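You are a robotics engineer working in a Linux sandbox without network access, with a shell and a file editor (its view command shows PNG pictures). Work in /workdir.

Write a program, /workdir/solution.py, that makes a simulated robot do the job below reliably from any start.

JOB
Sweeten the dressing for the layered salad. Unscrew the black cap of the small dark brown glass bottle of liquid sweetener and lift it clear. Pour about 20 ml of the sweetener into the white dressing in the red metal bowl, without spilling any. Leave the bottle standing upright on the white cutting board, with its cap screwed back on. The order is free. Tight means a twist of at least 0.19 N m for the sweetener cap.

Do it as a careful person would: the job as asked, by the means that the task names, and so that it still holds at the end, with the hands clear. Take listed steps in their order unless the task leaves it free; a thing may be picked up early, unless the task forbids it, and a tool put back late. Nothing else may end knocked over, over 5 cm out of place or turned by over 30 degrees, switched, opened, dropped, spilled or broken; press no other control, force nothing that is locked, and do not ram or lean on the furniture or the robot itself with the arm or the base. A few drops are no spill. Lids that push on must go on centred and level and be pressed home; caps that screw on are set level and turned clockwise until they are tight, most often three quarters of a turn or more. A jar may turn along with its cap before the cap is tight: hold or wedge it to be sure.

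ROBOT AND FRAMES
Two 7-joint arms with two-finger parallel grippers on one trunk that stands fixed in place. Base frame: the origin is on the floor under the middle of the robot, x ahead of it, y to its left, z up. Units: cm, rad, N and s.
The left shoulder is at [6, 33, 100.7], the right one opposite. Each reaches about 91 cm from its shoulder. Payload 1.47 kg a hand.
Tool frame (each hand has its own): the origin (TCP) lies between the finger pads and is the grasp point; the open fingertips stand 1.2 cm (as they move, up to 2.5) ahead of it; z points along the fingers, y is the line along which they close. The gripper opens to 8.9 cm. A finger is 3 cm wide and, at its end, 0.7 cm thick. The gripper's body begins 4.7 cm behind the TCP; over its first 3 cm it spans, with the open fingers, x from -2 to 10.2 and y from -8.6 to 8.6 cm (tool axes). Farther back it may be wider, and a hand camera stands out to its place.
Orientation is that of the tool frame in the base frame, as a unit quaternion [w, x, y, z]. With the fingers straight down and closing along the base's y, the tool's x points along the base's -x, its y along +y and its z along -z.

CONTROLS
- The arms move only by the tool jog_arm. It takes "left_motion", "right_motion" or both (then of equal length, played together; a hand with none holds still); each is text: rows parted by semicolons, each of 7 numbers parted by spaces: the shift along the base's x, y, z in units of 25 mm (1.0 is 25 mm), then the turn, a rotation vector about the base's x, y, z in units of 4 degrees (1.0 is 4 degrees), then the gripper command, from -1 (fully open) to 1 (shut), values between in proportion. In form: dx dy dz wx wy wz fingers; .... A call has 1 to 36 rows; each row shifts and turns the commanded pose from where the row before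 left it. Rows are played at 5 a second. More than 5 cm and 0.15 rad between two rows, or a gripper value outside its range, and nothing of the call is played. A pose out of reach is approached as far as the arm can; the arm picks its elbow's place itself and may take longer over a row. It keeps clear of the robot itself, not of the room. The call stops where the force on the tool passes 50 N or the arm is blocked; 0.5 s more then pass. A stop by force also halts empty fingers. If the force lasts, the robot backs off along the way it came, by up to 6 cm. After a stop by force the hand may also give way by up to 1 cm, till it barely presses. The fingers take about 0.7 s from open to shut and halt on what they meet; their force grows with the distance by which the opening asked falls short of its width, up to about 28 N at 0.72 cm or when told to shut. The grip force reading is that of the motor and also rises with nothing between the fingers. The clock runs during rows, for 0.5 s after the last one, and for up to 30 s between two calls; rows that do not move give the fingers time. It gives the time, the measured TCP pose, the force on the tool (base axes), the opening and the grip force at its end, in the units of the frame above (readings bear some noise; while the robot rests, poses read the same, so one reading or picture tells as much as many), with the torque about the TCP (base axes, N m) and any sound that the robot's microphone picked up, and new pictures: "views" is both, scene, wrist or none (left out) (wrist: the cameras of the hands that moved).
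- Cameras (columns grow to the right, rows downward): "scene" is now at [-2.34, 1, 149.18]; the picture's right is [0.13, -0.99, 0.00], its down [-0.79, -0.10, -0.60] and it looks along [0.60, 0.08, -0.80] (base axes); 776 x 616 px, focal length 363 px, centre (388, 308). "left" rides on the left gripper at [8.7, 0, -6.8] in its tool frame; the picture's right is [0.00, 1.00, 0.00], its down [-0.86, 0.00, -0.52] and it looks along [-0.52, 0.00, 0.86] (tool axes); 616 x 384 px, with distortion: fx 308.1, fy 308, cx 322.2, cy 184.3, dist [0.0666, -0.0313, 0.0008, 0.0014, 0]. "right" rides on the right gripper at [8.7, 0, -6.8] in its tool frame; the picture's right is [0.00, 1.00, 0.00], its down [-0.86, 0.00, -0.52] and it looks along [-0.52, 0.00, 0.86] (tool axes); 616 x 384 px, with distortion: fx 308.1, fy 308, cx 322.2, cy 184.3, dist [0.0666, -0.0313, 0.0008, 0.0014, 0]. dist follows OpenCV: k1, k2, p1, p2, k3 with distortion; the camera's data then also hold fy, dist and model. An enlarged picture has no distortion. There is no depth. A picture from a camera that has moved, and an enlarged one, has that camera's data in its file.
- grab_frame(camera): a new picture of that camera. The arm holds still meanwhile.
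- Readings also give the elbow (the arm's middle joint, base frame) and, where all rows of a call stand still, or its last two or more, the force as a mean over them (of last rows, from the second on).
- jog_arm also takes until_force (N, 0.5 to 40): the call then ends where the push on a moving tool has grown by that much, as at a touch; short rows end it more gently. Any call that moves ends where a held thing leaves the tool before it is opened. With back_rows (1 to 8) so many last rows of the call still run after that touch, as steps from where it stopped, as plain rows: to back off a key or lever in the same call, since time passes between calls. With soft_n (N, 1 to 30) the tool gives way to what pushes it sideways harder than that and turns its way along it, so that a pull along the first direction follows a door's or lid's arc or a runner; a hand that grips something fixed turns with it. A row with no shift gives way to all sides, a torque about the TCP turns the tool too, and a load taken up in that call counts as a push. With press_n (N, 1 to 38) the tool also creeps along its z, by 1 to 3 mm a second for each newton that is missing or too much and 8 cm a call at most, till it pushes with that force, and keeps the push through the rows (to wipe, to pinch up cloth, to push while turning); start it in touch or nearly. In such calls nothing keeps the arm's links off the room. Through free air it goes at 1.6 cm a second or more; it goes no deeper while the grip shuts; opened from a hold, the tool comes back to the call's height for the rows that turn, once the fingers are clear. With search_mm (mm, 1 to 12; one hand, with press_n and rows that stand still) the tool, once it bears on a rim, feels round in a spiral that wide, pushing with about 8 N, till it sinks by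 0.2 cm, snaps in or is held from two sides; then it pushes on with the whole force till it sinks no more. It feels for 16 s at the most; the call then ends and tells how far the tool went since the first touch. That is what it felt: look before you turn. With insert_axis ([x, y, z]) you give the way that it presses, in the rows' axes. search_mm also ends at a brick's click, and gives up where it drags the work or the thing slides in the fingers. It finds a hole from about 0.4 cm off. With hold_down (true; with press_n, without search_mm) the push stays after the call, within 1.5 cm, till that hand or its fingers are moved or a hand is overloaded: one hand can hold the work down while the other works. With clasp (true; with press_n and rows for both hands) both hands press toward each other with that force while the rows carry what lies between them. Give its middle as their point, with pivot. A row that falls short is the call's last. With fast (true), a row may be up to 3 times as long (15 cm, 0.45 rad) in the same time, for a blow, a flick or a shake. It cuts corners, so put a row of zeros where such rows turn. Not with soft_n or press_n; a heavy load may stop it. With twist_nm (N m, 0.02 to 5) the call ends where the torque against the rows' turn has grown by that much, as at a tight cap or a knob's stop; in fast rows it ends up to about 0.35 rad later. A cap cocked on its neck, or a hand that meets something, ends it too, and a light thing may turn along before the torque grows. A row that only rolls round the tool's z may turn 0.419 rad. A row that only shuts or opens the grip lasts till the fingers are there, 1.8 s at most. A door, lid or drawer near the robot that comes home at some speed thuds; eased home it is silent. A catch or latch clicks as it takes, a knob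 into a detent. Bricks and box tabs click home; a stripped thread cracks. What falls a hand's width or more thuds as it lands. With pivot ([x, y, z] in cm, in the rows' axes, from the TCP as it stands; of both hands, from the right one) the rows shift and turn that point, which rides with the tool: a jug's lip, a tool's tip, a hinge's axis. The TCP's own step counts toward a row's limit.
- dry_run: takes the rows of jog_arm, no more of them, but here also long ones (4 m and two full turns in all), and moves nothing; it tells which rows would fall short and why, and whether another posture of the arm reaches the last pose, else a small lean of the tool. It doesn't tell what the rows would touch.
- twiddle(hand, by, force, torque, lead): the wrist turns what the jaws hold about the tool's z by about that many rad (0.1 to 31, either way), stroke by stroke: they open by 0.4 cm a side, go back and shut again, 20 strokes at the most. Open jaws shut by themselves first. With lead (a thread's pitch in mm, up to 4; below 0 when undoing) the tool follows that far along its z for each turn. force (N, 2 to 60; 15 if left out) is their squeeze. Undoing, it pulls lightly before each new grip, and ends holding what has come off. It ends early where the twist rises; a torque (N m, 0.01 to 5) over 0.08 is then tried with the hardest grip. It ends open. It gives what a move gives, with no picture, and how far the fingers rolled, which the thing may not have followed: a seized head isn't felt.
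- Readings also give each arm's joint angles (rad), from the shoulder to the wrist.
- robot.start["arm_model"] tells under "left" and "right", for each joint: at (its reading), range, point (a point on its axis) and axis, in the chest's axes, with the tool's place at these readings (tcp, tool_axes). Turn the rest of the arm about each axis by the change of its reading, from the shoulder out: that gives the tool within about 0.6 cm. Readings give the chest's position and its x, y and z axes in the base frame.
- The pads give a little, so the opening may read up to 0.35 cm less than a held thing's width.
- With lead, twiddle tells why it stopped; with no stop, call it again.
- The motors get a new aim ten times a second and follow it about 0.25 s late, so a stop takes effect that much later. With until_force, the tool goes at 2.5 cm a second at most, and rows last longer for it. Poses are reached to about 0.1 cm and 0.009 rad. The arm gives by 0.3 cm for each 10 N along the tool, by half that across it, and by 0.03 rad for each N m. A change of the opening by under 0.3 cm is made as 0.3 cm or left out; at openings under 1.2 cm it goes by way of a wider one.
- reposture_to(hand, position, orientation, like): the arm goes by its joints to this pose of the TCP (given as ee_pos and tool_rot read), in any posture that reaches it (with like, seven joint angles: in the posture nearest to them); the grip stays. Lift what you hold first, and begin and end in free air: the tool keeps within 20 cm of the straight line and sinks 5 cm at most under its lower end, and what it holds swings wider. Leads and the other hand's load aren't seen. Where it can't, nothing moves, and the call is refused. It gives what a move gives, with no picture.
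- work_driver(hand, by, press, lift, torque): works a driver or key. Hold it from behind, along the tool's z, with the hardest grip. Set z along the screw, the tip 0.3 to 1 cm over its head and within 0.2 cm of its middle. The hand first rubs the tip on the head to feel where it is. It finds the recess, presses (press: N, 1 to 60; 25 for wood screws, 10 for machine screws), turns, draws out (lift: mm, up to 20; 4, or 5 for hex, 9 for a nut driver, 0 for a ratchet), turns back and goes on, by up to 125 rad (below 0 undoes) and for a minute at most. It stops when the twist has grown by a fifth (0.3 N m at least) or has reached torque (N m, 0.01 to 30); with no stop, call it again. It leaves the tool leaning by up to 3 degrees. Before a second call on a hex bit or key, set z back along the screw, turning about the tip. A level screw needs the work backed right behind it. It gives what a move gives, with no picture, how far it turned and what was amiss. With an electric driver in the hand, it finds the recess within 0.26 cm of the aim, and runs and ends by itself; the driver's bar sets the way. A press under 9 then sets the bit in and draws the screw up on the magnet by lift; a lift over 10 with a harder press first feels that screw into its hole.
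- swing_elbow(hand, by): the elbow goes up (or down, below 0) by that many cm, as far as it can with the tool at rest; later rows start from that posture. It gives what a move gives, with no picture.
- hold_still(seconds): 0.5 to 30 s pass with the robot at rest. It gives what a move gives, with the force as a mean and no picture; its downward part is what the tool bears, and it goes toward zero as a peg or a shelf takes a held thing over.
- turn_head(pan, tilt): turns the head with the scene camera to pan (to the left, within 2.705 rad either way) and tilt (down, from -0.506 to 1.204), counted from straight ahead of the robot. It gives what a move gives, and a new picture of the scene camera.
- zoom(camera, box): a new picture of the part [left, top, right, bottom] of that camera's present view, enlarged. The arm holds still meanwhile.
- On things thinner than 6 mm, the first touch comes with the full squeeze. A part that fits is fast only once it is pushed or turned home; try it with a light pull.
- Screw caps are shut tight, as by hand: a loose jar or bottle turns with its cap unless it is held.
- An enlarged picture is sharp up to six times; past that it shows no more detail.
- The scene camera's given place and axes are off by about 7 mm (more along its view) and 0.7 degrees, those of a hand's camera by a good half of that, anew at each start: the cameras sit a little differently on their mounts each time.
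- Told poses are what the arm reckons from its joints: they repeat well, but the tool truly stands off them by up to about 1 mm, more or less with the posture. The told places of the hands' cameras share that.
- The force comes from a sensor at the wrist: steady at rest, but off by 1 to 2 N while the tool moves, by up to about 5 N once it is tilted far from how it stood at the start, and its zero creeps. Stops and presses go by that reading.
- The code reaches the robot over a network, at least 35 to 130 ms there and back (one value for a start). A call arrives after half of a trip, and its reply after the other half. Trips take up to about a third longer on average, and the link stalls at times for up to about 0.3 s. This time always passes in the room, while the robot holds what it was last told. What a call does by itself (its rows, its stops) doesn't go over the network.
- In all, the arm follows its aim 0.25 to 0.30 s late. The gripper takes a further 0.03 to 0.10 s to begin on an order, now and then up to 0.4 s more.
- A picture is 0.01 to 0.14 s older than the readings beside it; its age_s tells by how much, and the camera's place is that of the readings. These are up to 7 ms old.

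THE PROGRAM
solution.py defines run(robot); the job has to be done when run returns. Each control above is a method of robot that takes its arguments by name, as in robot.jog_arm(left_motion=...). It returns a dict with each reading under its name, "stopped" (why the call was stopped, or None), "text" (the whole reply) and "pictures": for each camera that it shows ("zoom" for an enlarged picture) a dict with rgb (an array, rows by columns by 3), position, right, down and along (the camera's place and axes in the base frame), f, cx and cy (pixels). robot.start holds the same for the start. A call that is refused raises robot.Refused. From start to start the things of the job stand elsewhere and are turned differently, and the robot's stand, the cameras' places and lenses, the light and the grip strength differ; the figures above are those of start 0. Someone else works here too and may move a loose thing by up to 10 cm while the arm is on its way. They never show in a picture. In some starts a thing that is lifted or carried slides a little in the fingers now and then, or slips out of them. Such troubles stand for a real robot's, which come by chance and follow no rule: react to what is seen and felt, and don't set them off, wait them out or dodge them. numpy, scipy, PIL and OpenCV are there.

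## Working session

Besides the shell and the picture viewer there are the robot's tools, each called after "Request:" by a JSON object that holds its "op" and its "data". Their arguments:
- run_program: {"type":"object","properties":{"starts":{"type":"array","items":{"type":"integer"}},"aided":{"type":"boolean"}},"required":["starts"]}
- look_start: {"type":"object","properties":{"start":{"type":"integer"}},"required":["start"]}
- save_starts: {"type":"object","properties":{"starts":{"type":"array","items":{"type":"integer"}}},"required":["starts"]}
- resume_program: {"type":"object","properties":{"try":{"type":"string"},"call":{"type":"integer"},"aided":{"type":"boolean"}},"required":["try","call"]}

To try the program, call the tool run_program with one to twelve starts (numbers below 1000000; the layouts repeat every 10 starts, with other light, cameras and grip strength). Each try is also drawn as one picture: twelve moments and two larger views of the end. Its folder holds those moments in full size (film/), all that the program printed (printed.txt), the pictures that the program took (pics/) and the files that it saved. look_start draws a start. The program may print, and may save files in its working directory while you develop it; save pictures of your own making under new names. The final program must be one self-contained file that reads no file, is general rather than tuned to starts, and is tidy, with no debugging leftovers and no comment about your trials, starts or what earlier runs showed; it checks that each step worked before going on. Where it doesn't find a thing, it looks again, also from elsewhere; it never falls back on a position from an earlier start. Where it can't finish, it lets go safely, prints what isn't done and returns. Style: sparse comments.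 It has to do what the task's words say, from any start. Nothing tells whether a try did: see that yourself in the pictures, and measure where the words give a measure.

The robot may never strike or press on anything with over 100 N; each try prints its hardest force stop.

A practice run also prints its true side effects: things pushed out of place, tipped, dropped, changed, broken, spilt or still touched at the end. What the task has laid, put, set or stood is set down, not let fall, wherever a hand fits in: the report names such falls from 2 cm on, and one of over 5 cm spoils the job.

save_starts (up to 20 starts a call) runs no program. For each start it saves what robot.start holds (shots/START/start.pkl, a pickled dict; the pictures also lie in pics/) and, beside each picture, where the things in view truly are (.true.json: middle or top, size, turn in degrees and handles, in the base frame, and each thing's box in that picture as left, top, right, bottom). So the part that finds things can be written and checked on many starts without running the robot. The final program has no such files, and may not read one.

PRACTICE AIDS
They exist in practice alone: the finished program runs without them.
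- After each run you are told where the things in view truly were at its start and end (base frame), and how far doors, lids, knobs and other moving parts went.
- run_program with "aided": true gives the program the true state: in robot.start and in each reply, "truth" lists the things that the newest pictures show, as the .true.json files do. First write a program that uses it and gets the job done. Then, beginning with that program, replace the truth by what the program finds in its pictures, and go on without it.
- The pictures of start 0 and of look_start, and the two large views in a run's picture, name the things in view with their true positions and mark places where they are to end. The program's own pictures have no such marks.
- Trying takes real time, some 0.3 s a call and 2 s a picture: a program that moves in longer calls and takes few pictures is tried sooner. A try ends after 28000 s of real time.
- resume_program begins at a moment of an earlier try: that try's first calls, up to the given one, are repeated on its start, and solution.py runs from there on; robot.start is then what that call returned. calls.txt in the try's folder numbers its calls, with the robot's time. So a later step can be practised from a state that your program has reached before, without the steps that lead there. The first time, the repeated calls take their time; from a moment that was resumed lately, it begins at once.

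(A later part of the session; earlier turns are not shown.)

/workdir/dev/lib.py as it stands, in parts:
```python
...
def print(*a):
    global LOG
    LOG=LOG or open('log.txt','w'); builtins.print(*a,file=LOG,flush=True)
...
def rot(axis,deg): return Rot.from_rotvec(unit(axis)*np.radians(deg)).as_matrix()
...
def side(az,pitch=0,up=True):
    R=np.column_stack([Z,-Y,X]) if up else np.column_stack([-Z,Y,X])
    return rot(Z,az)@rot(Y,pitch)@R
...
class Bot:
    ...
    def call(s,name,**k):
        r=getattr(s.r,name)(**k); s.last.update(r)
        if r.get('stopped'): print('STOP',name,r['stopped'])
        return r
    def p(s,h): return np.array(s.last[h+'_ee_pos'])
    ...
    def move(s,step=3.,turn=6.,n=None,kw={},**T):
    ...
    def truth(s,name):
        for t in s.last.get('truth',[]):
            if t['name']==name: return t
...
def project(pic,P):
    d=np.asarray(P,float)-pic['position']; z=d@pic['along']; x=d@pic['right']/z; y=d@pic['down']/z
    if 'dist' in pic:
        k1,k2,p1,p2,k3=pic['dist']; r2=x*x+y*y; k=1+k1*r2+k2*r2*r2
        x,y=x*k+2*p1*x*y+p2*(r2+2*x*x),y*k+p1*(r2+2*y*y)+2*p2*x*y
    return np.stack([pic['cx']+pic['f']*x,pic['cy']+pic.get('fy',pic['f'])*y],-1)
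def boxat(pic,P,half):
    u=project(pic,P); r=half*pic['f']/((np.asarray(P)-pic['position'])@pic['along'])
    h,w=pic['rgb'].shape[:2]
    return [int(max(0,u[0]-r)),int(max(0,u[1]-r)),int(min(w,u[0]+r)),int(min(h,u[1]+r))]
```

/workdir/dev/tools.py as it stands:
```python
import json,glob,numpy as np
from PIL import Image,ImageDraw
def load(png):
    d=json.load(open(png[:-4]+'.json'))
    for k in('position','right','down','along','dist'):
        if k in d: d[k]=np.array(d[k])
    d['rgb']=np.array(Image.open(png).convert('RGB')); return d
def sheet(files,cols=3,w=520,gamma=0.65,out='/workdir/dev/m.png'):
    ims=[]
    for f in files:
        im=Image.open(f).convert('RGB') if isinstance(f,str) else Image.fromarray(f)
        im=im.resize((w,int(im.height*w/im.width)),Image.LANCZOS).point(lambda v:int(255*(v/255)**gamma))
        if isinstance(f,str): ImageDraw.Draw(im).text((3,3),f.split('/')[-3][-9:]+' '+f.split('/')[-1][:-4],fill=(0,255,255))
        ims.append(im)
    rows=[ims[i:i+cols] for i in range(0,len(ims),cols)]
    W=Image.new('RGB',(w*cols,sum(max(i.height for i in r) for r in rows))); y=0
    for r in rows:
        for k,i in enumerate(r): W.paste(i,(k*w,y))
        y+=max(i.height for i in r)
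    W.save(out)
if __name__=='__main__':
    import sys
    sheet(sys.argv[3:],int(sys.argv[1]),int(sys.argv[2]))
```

```bash
cd /workdir; sed -E 's/ F\[[^]]*\]//g' runs/010_start10/log.txt | cut -c1-200; tail -1 runs/010_start10/calls.txt; python3 dev/tools.py 3 450 $(ls $PWD/runs/010_start10/pics/*.png | tail -3)
```

```text
rim t=12 | r [55.12, -21.97, 99.24] w0.59 f28 | bottle [53.0, -2.0, 96.5] y0.0 t0 | cap [53.0, -2.0, 99.1] y0.0 t0
{'name': 'steel bowl', 'centre': [64.8, -20.0, 104.8], 'size': [20.4, 19.9, 8.9], 'yaw': 9.0, 'tilt': 2, 'foot_top_z': [100.1, 109.6]}
{'name': 'steel bowl', 'centre': [73.5, -61.4, 97.6], 'size': [20.4, 19.9, 8.9], 'yaw': -27.0, 'tilt': 0, 'foot_top_z': [93.2, 102.1]}
grip t=53 | l [53.01, -1.98, 102.39] w2.71 f27 | r [37.97, -13.99, 116.0] w8.88 f0 | bottle [53.0, -2.0, 96.5] y0.0 t0 | cap [53.0, -2.0, 99.1] y0.0 t0
in t=66 | l [41.98, 8.05, 115.11] w2.71 f28 | r [41.89, 8.01, 108.49] w8.88 f0 | bottle [42.0, 8.0, 109.2] y-42.0 t0 | cap [42.0, 8.0, 111.8] y-42.0 t0
grip t=68 | l [41.98, 8.04, 115.11] w2.71 f28 | r [41.94, 8.02, 108.49] w4.85 f28 | bottle [42.0, 8.0, 109.2] y-42.0 t0 | cap [42.0, 8.0, 111.8] y-42.0 t0
STOP twiddle it has come off its thread and is still held

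tw t=86 | l [42.0, 8.09, 116.01] w2.71 f28 | r [41.98, 8.01, 108.47] w4.85 f28 | bottle [42.0, 8.0, 109.2] y-42.0 t0 | cap [42.0, 8.0, 112.7] y-90.0 t0
off t=88 | l [42.04, 8.12, 124.95] w2.71 f28 | r [41.98, 8.01, 108.47] w4.85 f28 | bottle [42.0, 8.0, 109.2] y-42.0 t0 | cap [42.0, 8.0, 121.6] y-90.0 t0
{'name': 'steel bowl', 'centre': [73.5, -61.4, 97.6], 'size': [20.4, 19.9, 8.9], 'yaw': -27.0, 'tilt': 0, 'foot_top_z': [93.2, 102.1]}
25 87.9 s jog_arm
```

View /workdir/dev/m.png

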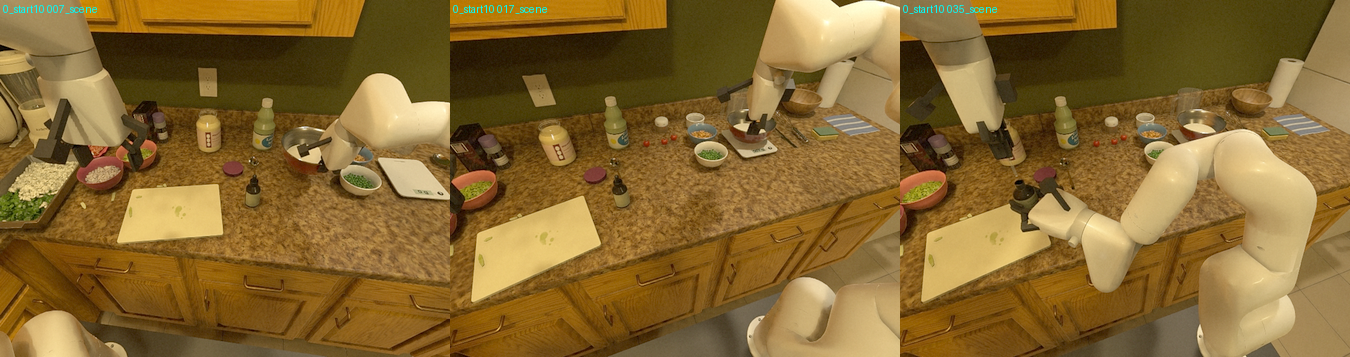

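```bash
cd /workdir; cat > dev/e7.py <<'EOF'
def run(robot):
    b=Bot(robot)
    C=np.array([73.5,-61.4,0]); D=np.array([63.6,-60.5,93.3])
    pr,Rr=b.p('right'),b.R('right')
    m=Rr.T@(np.array([42,8.0,109.2])-pr)
    az=-22; d=rot(Z,az+90)@X; ax=np.cross(Z,d)
    R0=side(az,-5)
    def pose(th,z=111.5):
        R=rot(ax,th)@R0; M=C+z*Z-6.5*d
        return M-R@m,R
    b.move(right=([55,-15,114],side(20,-5))); b.move(right=pose(0,114))
    b.move(right=pose(60),turn=4); b.move(right=pose(72),turn=1)
    sc=b.call('grab_frame',camera='scene')['pictures']['scene']; box=boxat(sc,D,5)
    obs=[]
    for th in list(range(74,96)):
        b.move(right=pose(th),n=2)
        o=dict(th=th,R=b.R('right'),w=b.last['right_width'],t=b.truth('sweetener bottle'))
        o['z0']=b.call('zoom',camera='right',box=[150,30,400,186])['pictures']['zoom']['rgb']
        o['s0']=b.call('zoom',camera='scene',box=box)['pictures']['zoom']['rgb'][::3,::3]
        b.call('hold_still',seconds=2.5)
        o['s1']=b.call('zoom',camera='scene',box=box)['pictures']['zoom']['rgb'][::3,::3]
        o['r']=b.call('grab_frame',camera='right')['pictures']['right']
        obs.append(o); print(th,b.last['time_s'],o['w'],o['t']['tilt'],np.degrees(np.arccos(o['R'][2]@(Rr.T@Z))).round(2))
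    pickle.dump(obs,open('obs.pkl','wb'))
EOF
cat dev/lib.py dev/e7.py > solution.py
```

```text
(no output)
```

Request:
{"op": "resume_program", "data": {"try": "010_start10", "call": 25, "aided": true}}

```text
start 10: the program ran to its end; ended at 198 s after 137 calls; force stops 0; side effects: sweetener tipped; dressing bowl was pushed out of place; sweetener is still touched; sweetener/cap is still touched; picture: runs/011_start10/film.png
truly, at the start (base frame, cm): sweetener bottle middle [53.0, -2.0, 96.5], turned 0.0 degrees; steel bowl middle [64.7, -19.8, 95.8], turned 10.0 degrees; cutting board middle [46.1, 23.4, 91.9], turned 12.0 degrees; sweetener cap middle [53.0, -2.0, 99.1], turned 0.0 degrees; lettuce scrap middle [43.5, 37.0, 92.5], turned 25.0 degrees; lettuce scrap middle [50.2, 37.0, 92.5], turned 110.0 degrees; lettuce scrap middle [57.7, 30.3, 91.5], turned 30.0 degrees; lettuce scrap middle [57.0, 32.0, 91.5], turned 100.0 degrees
truly, at the end (base frame, cm): sweetener bottle middle [70.8, -67.7, 111.6], turned 2.0 degrees; steel bowl middle [73.5, -61.4, 97.6], turned -27.0 degrees; cutting board middle [46.1, 23.4, 91.9], turned 12.0 degrees; sweetener cap middle [42.0, 8.0, 121.6], turned -90.0 degrees; kitchen scale tare button middle [63.4, -66.5, 93.3], slid to -0.0 (shut 0.0, open 0.2); kitchen scale middle [72.0, -61.0, 92.3], turned -90.0 degrees; serving spoon middle [75.0, -79.0, 92.5], turned 4.0 degrees; measuring jug middle [93.0, -65.0, 98.6], turned 100.0 degrees; whisk middle [76.0, -87.0, 94.1], turned -5.0 degrees; cheese bowl middle [79.5, -41.5, 94.4], turned 0.0 degrees; pea bowl middle [64.5, -39.0, 94.4], turned 0.0 degrees; ramekin middle [94.0, -44.0, 93.7], turned 0.0 degrees; towel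 drawer middle [53.0, -57.5, 75.4], slid to 0.0 (shut 0.0, open 38.0); jar lid middle [69.5, 6.0, 92.2], turned 0.0 degrees; lettuce scrap middle [57.7, 30.3, 91.5], turned 30.0 degrees; wooden salad bowl middle [91.0, -103.0, 95.9], turned 0.0 degrees
truly, parts that move: measure drawer slides from 0 (shut) to 380 (open) mm: 0 at the start, 0 to 0 on the way, 0 at the end; timer dial turns from 0 (shut) to 355 (open) degrees: 0 at the start, 0 to 0 on the way, 0 at the end; kitchen scale tare button slides from 0 (shut) to 2 (open) mm: -0 at the start, -0 to -0 on the way, -0 at the end; towel drawer slides from 0 (shut) to 380 (open) mm: 0 at the start, 0 to 0 on the way, 0 at the end
```

```bash
cd /workdir; cat runs/011_start10/log.txt | cut -c1-100 | tr '\n' ';'; python3 - <<'EOF'
import sys,pickle,glob; sys.path.insert(0,'dev')
from tools import *
O=pickle.load(open('runs/011_start10/obs.pkl','rb'))
sheet([o[k] for o in O for k in('s0','s1')],11,130,.7)
EOF
```

```text
74 106.0 4.75 74 74.11;75 110.4 4.75 75 74.91;76 114.8 4.75 76 76.19;77 119.2 4.75 77 77.09;78 123.5 4.75 78 77.65;79 128.1 4.75 79 79.18;80 132.5 4.75 80 79.88;81 136.8 4.75 81 80.83;82 141.1 4.75 82 81.93;83 145.5 4.75 83 83.2;84 149.9 4.75 84 83.96;85 154.2 4.75 85 85.1;86 158.6 4.75 86 85.69;87 162.9 4.75 87 87.3;88 167.3 4.75 88 87.84;89 171.6 4.75 89 89.2;90 176.0 4.75 90 89.67;91 180.3 4.75 91 90.8;92 184.7 4.75 92 92.41;93 189.1 4.75 93 92.93;94 193.4 4.75 94 94.02;95 197.8 4.75 95 94.79;
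```

View /workdir/dev/m.png

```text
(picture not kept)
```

```bash
cd /workdir; python3 - <<'EOF'
import sys,pickle,glob; sys.path.insert(0,'dev')
from tools import *
O=pickle.load(open('runs/011_start10/obs.pkl','rb'))
sel=[o for o in O if 79<=o['th']<=83]
sheet([o['z0'] for o in sel]+[o['r']['rgb'][:, :420] for o in sel],5,370,.7)
EOF
```

```text
(no output)
```

View /workdir/dev/m.png

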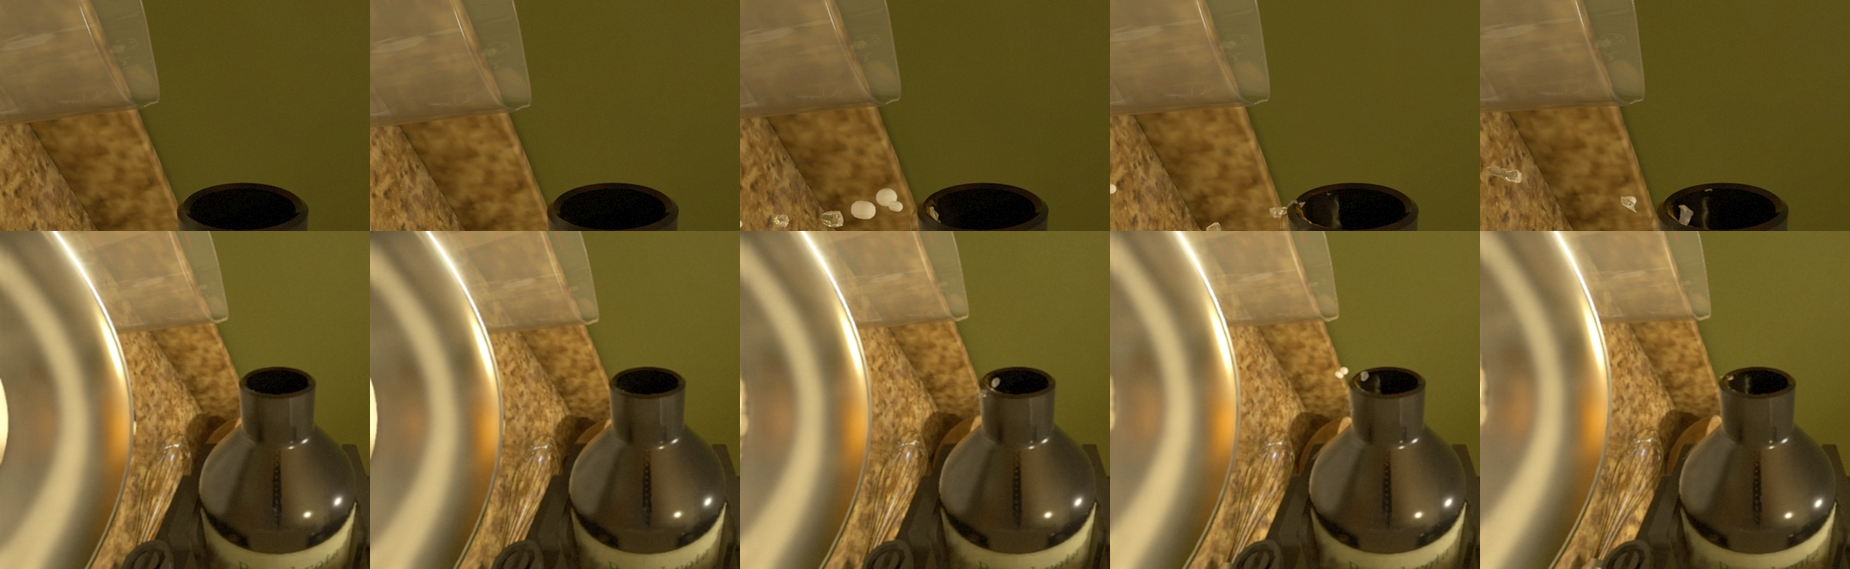

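```bash
cd /workdir/dev; cat > prof.py <<'EOF'
from lib import *
from tools import *
from builtins import print
BODY=[(0,2.3),(0.3,2.45),(6.6,2.45),(7.2,2.3),(7.9,1.7),(8.4,1.15),(8.5,1.1),(10.1,1.1)]
CAP=[(8.6,1.4),(10.3,1.4),(10.31,.72),(11,.62),(12.4,.66),(12.9,.45),(13.1,0.05)]
def draw(pic,o,prof,sc=2,extra=()):
    im=(255*(pic['rgb']/255)**.55).astype(np.uint8); im=cv2.resize(im,None,fx=sc,fy=sc,interpolation=cv2.INTER_CUBIC)
    a=np.linspace(0,2*np.pi,90)
    for h,r in list(prof)+list(extra):
        u=(project(pic,np.array(o)+np.c_[r*np.cos(a),r*np.sin(a),h+0*a])+.5)*sc
        for q in u: cv2.circle(im,(int(q[0]),int(q[1])),1,(0,255,255) if (h,r) in prof else (255,0,0),-1)
    return im
if __name__=='__main__':
    p=load('../runs/006_start0/pics/026_right.png'); a=draw(p,[41.8,8,104.05],BODY,2,[(6.1,2.45)])[:,330:950]
    p=load('../runs/008_start0/pics/'+sorted(__import__('os').listdir('../runs/008_start0/pics'))[-1]); 
    p=load('../runs/007_start0/pics/015_right.png'); b=draw(p,[71,-61.5,93.25],BODY[:6]+CAP,2,[(6.1,2.45),(.7,2.45)])[:,330:950]
    Image.fromarray(np.hstack([a,b])).save('m.png')
EOF
python3 prof.py
```

```text
(no output)
```

View /workdir/dev/m.png

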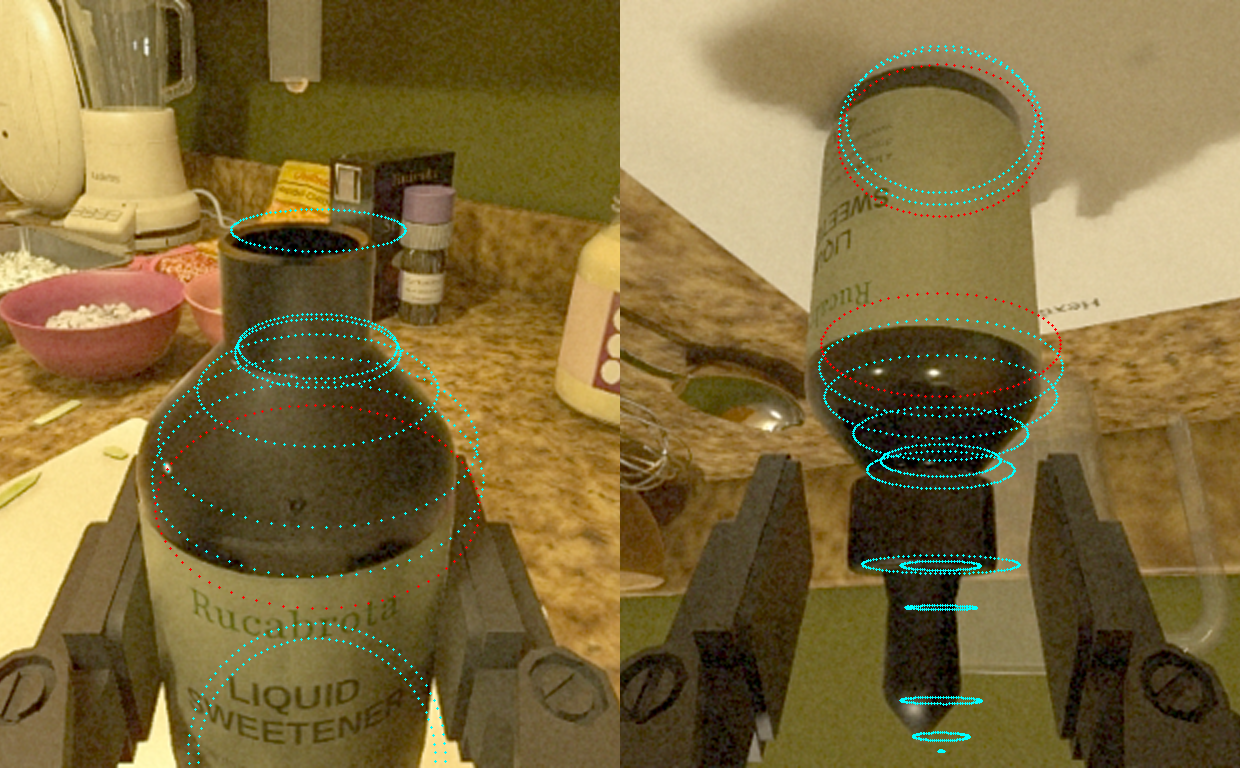

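```bash
cd /workdir; ls; ls dev runs; cat dev/lib.py; cat dev/tools.py
```

```text
dev
pics
runs
shots
solution.py
start0
dev:
e1.py
e2.py
e3.py
e4.py
e5.py
e6.py
e7.py
lev.py
lib.py
m.png
prof.py
tools.py
weigh.py

runs:
002_start0
003_start0
003_start1
003_start2
004_start0
004_start1
004_start2
004_start3
004_start4
004_start5
004_start6
004_start7
004_start8
004_start9
005_start0
006_start0
007_start0
008_start0
008_start10
008_start3
008_start7
009_start0
010_start10
011_start10
import numpy as np, pickle, cv2, builtins
LOG=None
def print(*a):
    global LOG
    LOG=LOG or open('log.txt','w'); builtins.print(*a,file=LOG,flush=True)
from scipy.spatial.transform import Rotation as Rot
X,Y,Z=np.eye(3)
def unit(v): v=np.asarray(v,float); return v/np.linalg.norm(v)
def rot(axis,deg): return Rot.from_rotvec(unit(axis)*np.radians(deg)).as_matrix()
def quat2R(q): return Rot.from_quat([q[1],q[2],q[3],q[0]]).as_matrix()
def R2quat(R): q=Rot.from_matrix(R).as_quat(); return [float(q[3]),*map(float,q[:3])]
DOWN=np.diag([-1.,1,-1])
def topdown(yaw=0,lean=0): return rot(Z,yaw)@rot(Y,-lean)@DOWN
def side(az,pitch=0,up=True):
    R=np.column_stack([Z,-Y,X]) if up else np.column_stack([-Z,Y,X])
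    return rot(Z,az)@rot(Y,pitch)@R
def g_of(w): return float(np.clip(1-2*w/8.9,-1,1))
class Kin:
    def __init__(s,m,chest=(0,0,100.7)):
        s.at=np.array(m['at']); s.rng=np.array(m['range']); s.pt=np.array(m['point'])+chest
        s.ax=np.array([unit(a) for a in m['axis']]); s.tcp=np.array(m['tcp'])+chest; s.R=np.array(m['tool_axes']).T
    def fk(s,q):
        R=np.eye(3); t=np.zeros(3); P=[];A=[]
        for i in range(7):
            P.append(R@s.pt[i]+t); A.append(R@s.ax[i])
            Ri=Rot.from_rotvec(s.ax[i]*(q[i]-s.at[i])).as_matrix()
            t=t+R@(s.pt[i]-Ri@s.pt[i]); R=R@Ri
        return R@s.tcp+t,R@s.R,np.array(P),np.array(A)
    def ik(s,p,R,q0,n=80):
        q=np.array(q0,float)
        for _ in range(n):
            pp,RR,P,A=s.fk(q)
            e=np.r_[p-pp,20*Rot.from_matrix(R@RR.T).as_rotvec()]
            if np.linalg.norm(e)<0.02: break
            J=np.vstack([np.cross(A,pp-P).T,20*A.T])
            dq=J.T@np.linalg.solve(J@J.T+2*np.eye(6),e)
            q=np.clip(q+dq*min(1,0.2/np.abs(dq).max()),s.rng[:,0]+.05,s.rng[:,1]-.05)
        return q,np.linalg.norm(e)
class Bot:
    def __init__(s,robot):
        s.r=robot; s.last=dict(robot.start); s.g={h:g_of(robot.start[h+'_width']) if robot.start[h+'_finger_force']<8 else 1. for h in('left','right')}
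    def call(s,name,**k):
        r=getattr(s.r,name)(**k); s.last.update(r)
        if r.get('stopped'): print('STOP',name,r['stopped'])
        return r
    def p(s,h): return np.array(s.last[h+'_ee_pos'])
    def R(s,h): return quat2R(s.last[h+'_tool_rot'])
    def rows(s,h,poses,g=None):
        p,R=s.p(h),s.R(h); out=[]
        g=s.g[h] if g is None else g
        for pp,RR in poses:
            d=(pp-p)/2.5; w=np.degrees(Rot.from_matrix(RR@R.T).as_rotvec())/4
            out.append(' '.join('%.4f'%v for v in [*d,*w,g])); p,R=pp,RR
        return out
    def move(s,step=3.,turn=6.,n=None,kw={},**T):
        plan={}
        N=1
        for h,t in T.items():
            p=s.p(h) if t[0] is None else np.array(t[0],float); R=s.R(h) if t[1] is None else t[1]
            w=Rot.from_matrix(R@s.R(h).T).as_rotvec()
            if len(t)>2: s.g[h]=t[2]
            plan[h]=(p,w); N=max(N,np.linalg.norm(p-s.p(h))/step,np.degrees(np.linalg.norm(w))/turn)
        N=n or int(np.ceil(N))
        rows={h:s.rows(h,[(s.p(h)+(p-s.p(h))*k/N,Rot.from_rotvec(w*k/N).as_matrix()@s.R(h)) for k in range(1,N+1)]) for h,(p,w) in plan.items()}
        for i in range(0,N,36):
            r=s.call('jog_arm',**{h+'_motion':'; '.join(v[i:i+36]) for h,v in rows.items()},**kw)
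            if r['stopped']: break
        for h,(p,w) in plan.items():
            if np.linalg.norm(p-s.p(h))>0.4: print('SHORT',h,p.round(1),s.p(h),r['text'][:200].split('time_s')[0])
        return r
    def grip(s,h,g,n=4):
        s.g[h]=g
        return s.call('jog_arm',**{h+'_motion':'; '.join(['0 0 0 0 0 0 %.4f'%g]*n)})
    def truth(s,name):
        for t in s.last.get('truth',[]):
            if t['name']==name: return t
    def show(s,tag,hs=('left','right')):
        L=s.last
        print('%s t=%.0f'%(tag,L['time_s']),*['| %s %s w%.2f f%.0f F%s'%(h[0],L[h+'_ee_pos'],L[h+'_width'],L[h+'_finger_force'],L[h+'_force']) for h in hs],
              *['| %s %s y%s t%s'%(n[10:],t['centre'],t['yaw'],t['tilt']) for n in('sweetener bottle','sweetener cap') for t in [s.truth(n)] if t])
def project(pic,P):
    d=np.asarray(P,float)-pic['position']; z=d@pic['along']; x=d@pic['right']/z; y=d@pic['down']/z
    if 'dist' in pic:
        k1,k2,p1,p2,k3=pic['dist']; r2=x*x+y*y; k=1+k1*r2+k2*r2*r2
        x,y=x*k+2*p1*x*y+p2*(r2+2*x*x),y*k+p1*(r2+2*y*y)+2*p2*x*y
    return np.stack([pic['cx']+pic['f']*x,pic['cy']+pic.get('fy',pic['f'])*y],-1)
def boxat(pic,P,half):
    u=project(pic,P); r=half*pic['f']/((np.asarray(P)-pic['position'])@pic['along'])
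    h,w=pic['rgb'].shape[:2]
    return [int(max(0,u[0]-r)),int(max(0,u[1]-r)),int(min(w,u[0]+r)),int(min(h,u[1]+r))]
import json,glob,numpy as np
from PIL import Image,ImageDraw
def load(png):
    d=json.load(open(png[:-4]+'.json'))
    for k in('position','right','down','along','dist'):
        if k in d: d[k]=np.array(d[k])
    d['rgb']=np.array(Image.open(png).convert('RGB')); return d
def sheet(files,cols=3,w=520,gamma=0.65,out='/workdir/dev/m.png'):
    ims=[]
    for f in files:
        im=Image.open(f).convert('RGB') if isinstance(f,str) else Image.fromarray(f)
        im=im.resize((w,int(im.height*w/im.width)),Image.LANCZOS).point(lambda v:int(255*(v/255)**gamma))
        if isinstance(f,str): ImageDraw.Draw(im).text((3,3),f.split('/')[-3][-9:]+' '+f.split('/')[-1][:-4],fill=(0,255,255))
        ims.append(im)
    rows=[ims[i:i+cols] for i in range(0,len(ims),cols)]
    W=Image.new('RGB',(w*cols,sum(max(i.height for i in r) for r in rows))); y=0
    for r in rows:
        for k,i in enumerate(r): W.paste(i,(k*w,y))
        y+=max(i.height for i in r)
    W.save(out)
if __name__=='__main__':
    import sys
    sheet(sys.argv[3:],int(sys.argv[1]),int(sys.argv[2]))
```

```bash
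cd /workdir; cat dev/e5.py; echo ------; cat dev/weigh.py; echo -----; cat dev/prof.py
```

```text
def head(r): return r['text'].split('time_s')[0][:400].replace('\n',' ')
def run(robot):
    b=Bot(robot)
    C=np.array(b.truth('steel bowl')['centre']); board=b.truth('cutting board')['centre']
    pl,Rl=b.p('left'),b.R('left'); pr,Rr=b.p('right'),b.R('right')
    m=Rr.T@(np.array([41.8,8.0,109.1])-pr)
    b.move(left=(pl+9*Z,None),step=1)
    az=22; d=rot(Z,az+55)@X; ax=np.cross(Z,d)
    R0=side(az,-5)
    def pose(th,z):
        R=rot(ax,th)@R0; M=np.array([C[0],C[1],z])-6.5*d
        return M-R@m,R
    b.move(right=(pr+[3,-8,4],None))
    b.move(right=pose(0,110))
    b.move(right=pose(55,107),turn=4)
    obs=[]
    def look(tag):
        b.move(right=pose(55,107),n=1)
        b.call('hold_still',seconds=2)
        p=b.call('grab_frame',camera='right')['pictures']['right']
        z=b.call('zoom',camera='right',box=[0,20,300,260])['pictures']['zoom']
        o=dict(tag=tag,right=p,zoom=z)
        if tag in(0,91):
            for c,h in(('left',13),('scene',13)):
                p=b.call('grab_frame',camera=c)['pictures'][c]
                o[c]=b.call('zoom',camera=c,box=boxat(p,C+[0,0,2],h))['pictures']['zoom']
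        obs.append(o); b.show('obs%s'%tag,['right'])
    look(0)
    for th in (79,82,84,86,88,91):
        b.move(right=pose(th-6,107),turn=3)
        b.move(right=pose(th,107),turn=.75)
        b.call('hold_still',seconds=4); b.call('grab_frame',camera='right'); b.show('at%d'%th,['right'])
        b.move(right=pose(55,107),turn=3)
        look(th)
    b.call('hold_still',seconds=20); look(99)
    pickle.dump(obs,open('obs.pkl','wb'))
    b.move(right=pose(0,110),turn=4)
    b.move(right=(pr+[3,-8,0],Rr)); b.move(right=(pr,Rr),step=1.5); b.move(right=(pr,Rr)); b.show('back')
    b.move(left=(pl+9*Z,Rl)); b.call('grab_frame',camera='right')
    b.move(left=(pl+1*Z,Rl),step=.5,kw=dict(until_force=3)); b.show('in')
    b.move(left=(pl-1*Z,Rl),step=.2,kw=dict(until_force=3)); b.show('seat')
    r=b.call('twiddle',hand='left',by=12,force=28,lead=3,torque=0.3); print(head(r)); b.show('tw'); print(b.last['left_joint angles'],b.last['left_torque'])
    b.grip('left',1); b.grip('right',-1); b.show('hand')
    b.move(right=(pr-11*Rr[:,2],None))
    b.move(left=([45,0,112],None)); b.move(left=([45,0,105],None)); b.move(left=([45,0,101],None),step=.5,kw=dict(until_force=4))
    b.grip('left',g_of(5)); b.move(left=([45,0,113],None)); b.move(left=([32,28,122],None),kw=dict(views='scene')); b.show('down')
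    r=b.call('reposture_to',hand='right',position=[36,-14,122],orientation=R2quat(topdown(30,20)),like=[0.7,-0.3,0,1.4,0,2,-2.4])
    weigh(b,robot,np.array(b.truth('sweetener bottle')['centre']),board)
------
def weigh(b,robot,B,board):
    """practice only: carry the capped bottle (foot at B) to the kitchen scale, read it, and bring it back"""
    S=np.array([board[0]+25.0,board[1]-85.0,0])
    def pose(P,z):
        az=np.degrees(np.arctan2(P[1]+33,P[0]-6)); R=topdown(az,35)
        return np.array([P[0],P[1],z])-1.3*R[:,2],R
    b.move(right=(*pose(B,112),g_of(5)))
    b.move(right=pose(B,101.4),step=1.5); b.grip('right',1); b.show('wgrip',['right'])
    b.move(right=pose(B,114),step=1.5)
    b.move(right=pose([52,-32],114),step=2)
    b.move(right=pose(S,114),step=2)
    b.move(right=pose(S,105.5),step=2)
    b.move(right=pose(S,101.4),step=.5,kw=dict(until_force=4)); b.show('wset',['right'])
    b.grip('right',g_of(4.5),8)
    pic=b.call('turn_head',pan=-0.6,tilt=0.7)['pictures']['scene']
    pic=b.call('zoom',camera='scene',box=boxat(pic,S+[-6,0,93.4],9))['pictures']['zoom']
    cv2.imwrite('scale%d.png'%b.last['time_s'],pic['rgb'][...,::-1])
    return pose
-----
from lib import *
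from tools import *
from builtins import print
BODY=[(0,2.3),(0.3,2.45),(6.6,2.45),(7.2,2.3),(7.9,1.7),(8.4,1.15),(8.5,1.1),(10.1,1.1)]
CAP=[(8.6,1.4),(10.3,1.4),(10.31,.72),(11,.62),(12.4,.66),(12.9,.45),(13.1,0.05)]
def draw(pic,o,prof,sc=2,extra=()):
    im=(255*(pic['rgb']/255)**.55).astype(np.uint8); im=cv2.resize(im,None,fx=sc,fy=sc,interpolation=cv2.INTER_CUBIC)
    a=np.linspace(0,2*np.pi,90)
    for h,r in list(prof)+list(extra):
        u=(project(pic,np.array(o)+np.c_[r*np.cos(a),r*np.sin(a),h+0*a])+.5)*sc
        for q in u: cv2.circle(im,(int(q[0]),int(q[1])),1,(0,255,255) if (h,r) in prof else (255,0,0),-1)
    return im
if __name__=='__main__':
    p=load('../runs/006_start0/pics/026_right.png'); a=draw(p,[41.8,8,104.05],BODY,2,[(6.1,2.45)])[:,330:950]
    p=load('../runs/008_start0/pics/'+sorted(__import__('os').listdir('../runs/008_start0/pics'))[-1]); 
    p=load('../runs/007_start0/pics/015_right.png'); b=draw(p,[71,-61.5,93.25],BODY[:6]+CAP,2,[(6.1,2.45),(.7,2.45)])[:,330:950]
    Image.fromarray(np.hstack([a,b])).save('m.png')
```

View /workdir/start0/pics/000_scene.png

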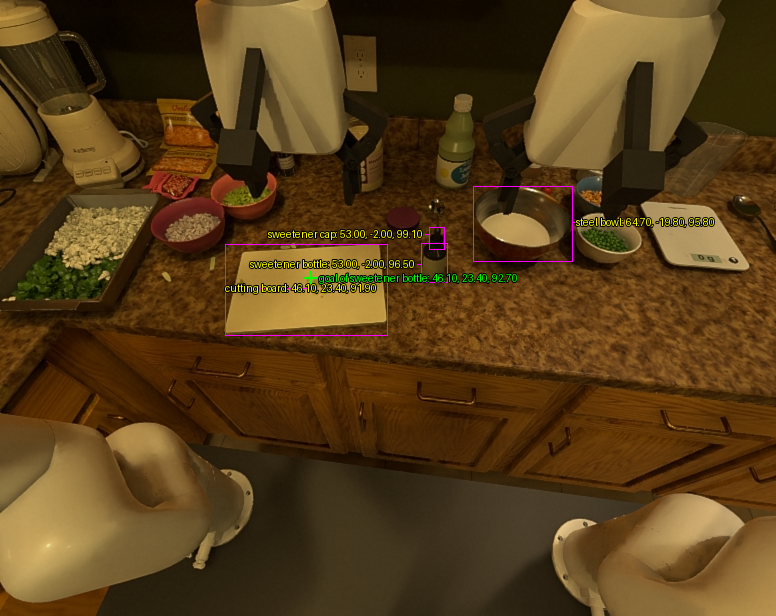

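```bash
cd /workdir; ls shots/0 shots/0/pics; cat shots/0/pics/*scene*.true.json | head -c 3000; python3 dev/tools.py 4 390 $(for i in 1 2 3 4 5 6 7 8 9 10 11 12; do ls $PWD/shots/$i/pics/*scene.png; done)
```

```text
shots/0:
pics
start.pkl

shots/0/pics:
000_left.json
000_left.png
000_left.true.json
000_right.json
000_right.png
000_right.true.json
000_scene.json
000_scene.png
000_scene.true.json
{"time_s": 0.0, "things": [{"name": "sweetener bottle", "centre": [53.0, -2.0, 96.5], "size": [4.9, 4.9, 10.1], "yaw": 0.0, "tilt": 0, "foot_top_z": [91.4, 101.5], "box": [421, 243, 447, 282]}, {"name": "steel bowl", "centre": [64.7, -19.8, 95.8], "size": [20.4, 19.9, 8.9], "yaw": 10.0, "tilt": 0, "foot_top_z": [91.4, 100.3], "box": [473, 186, 572, 261]}, {"name": "cutting board", "centre": [46.1, 23.4, 91.9], "size": [22.0, 31.0, 1.0], "yaw": 12.0, "tilt": 0, "foot_top_z": [91.4, 92.4], "box": [225, 244, 387, 335]}, {"name": "sweetener cap", "centre": [53.0, -2.0, 99.1], "size": [2.8, 2.8, 10.9], "yaw": 0.0, "tilt": 0, "foot_top_z": [93.6, 104.5], "box": [429, 227, 444, 249]}]}
```

View /workdir/dev/m.png

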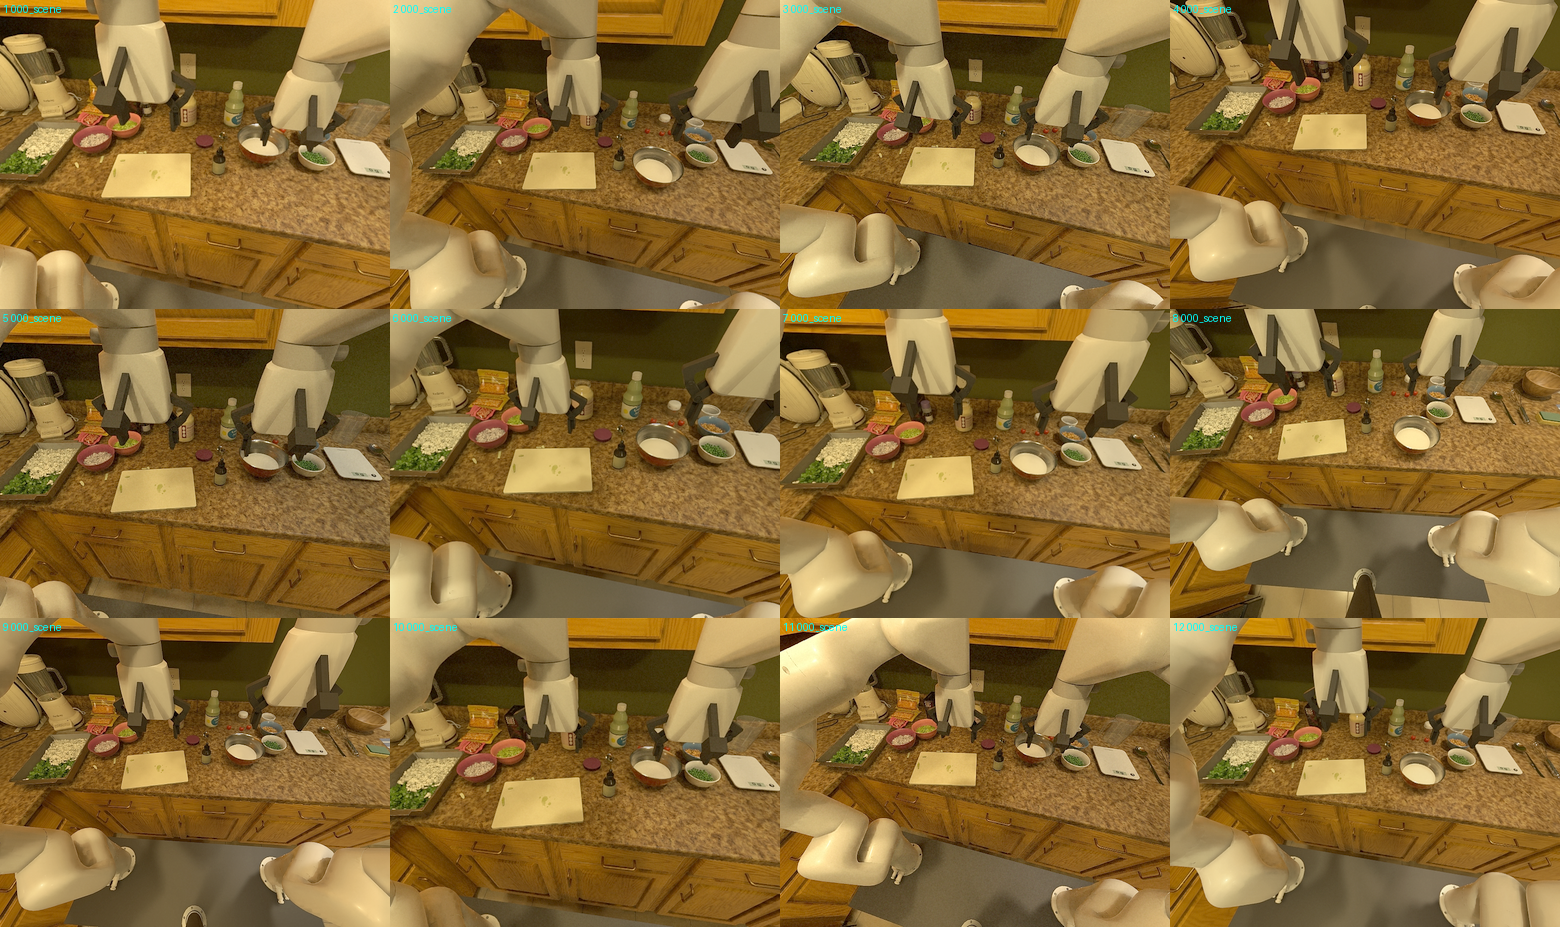

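```bash
cd /workdir; cat dev/e7.py; python3 - <<'E'
import pickle,sys,numpy as np
sys.path.insert(0,'dev')
from tools import *
o=pickle.load(open('runs/011_start10/obs.pkl','rb'))
print(len(o),o[0].keys())
print([ (x.get('th'),x.get('tag')) for x in o])
E
```

```text
def run(robot):
    b=Bot(robot)
    C=np.array([73.5,-61.4,0]); D=np.array([63.6,-60.5,93.3])
    pr,Rr=b.p('right'),b.R('right')
    m=Rr.T@(np.array([42,8.0,109.2])-pr)
    az=-22; d=rot(Z,az+90)@X; ax=np.cross(Z,d)
    R0=side(az,-5)
    def pose(th,z=111.5):
        R=rot(ax,th)@R0; M=C+z*Z-6.5*d
        return M-R@m,R
    b.move(right=([55,-15,114],side(20,-5))); b.move(right=pose(0,114))
    b.move(right=pose(60),turn=4); b.move(right=pose(72),turn=1)
    sc=b.call('grab_frame',camera='scene')['pictures']['scene']; box=boxat(sc,D,5)
    obs=[]
    for th in list(range(74,96)):
        b.move(right=pose(th),n=2)
        o=dict(th=th,R=b.R('right'),w=b.last['right_width'],t=b.truth('sweetener bottle'))
        o['z0']=b.call('zoom',camera='right',box=[150,30,400,186])['pictures']['zoom']['rgb']
        o['s0']=b.call('zoom',camera='scene',box=box)['pictures']['zoom']['rgb'][::3,::3]
        b.call('hold_still',seconds=2.5)
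        o['s1']=b.call('zoom',camera='scene',box=box)['pictures']['zoom']['rgb'][::3,::3]
        o['r']=b.call('grab_frame',camera='right')['pictures']['right']
        obs.append(o); print(th,b.last['time_s'],o['w'],o['t']['tilt'],np.degrees(np.arccos(o['R'][2]@(Rr.T@Z))).round(2))
    pickle.dump(obs,open('obs.pkl','wb'))
22 dict_keys(['th', 'R', 'w', 't', 'z0', 's0', 's1', 'r'])
[(74, None), (75, None), (76, None), (77, None), (78, None), (79, None), (80, None), (81, None), (82, None), (83, None), (84, None), (85, None), (86, None), (87, None), (88, None), (89, None), (90, None), (91, None), (92, None), (93, None), (94, None), (95, None)]
```

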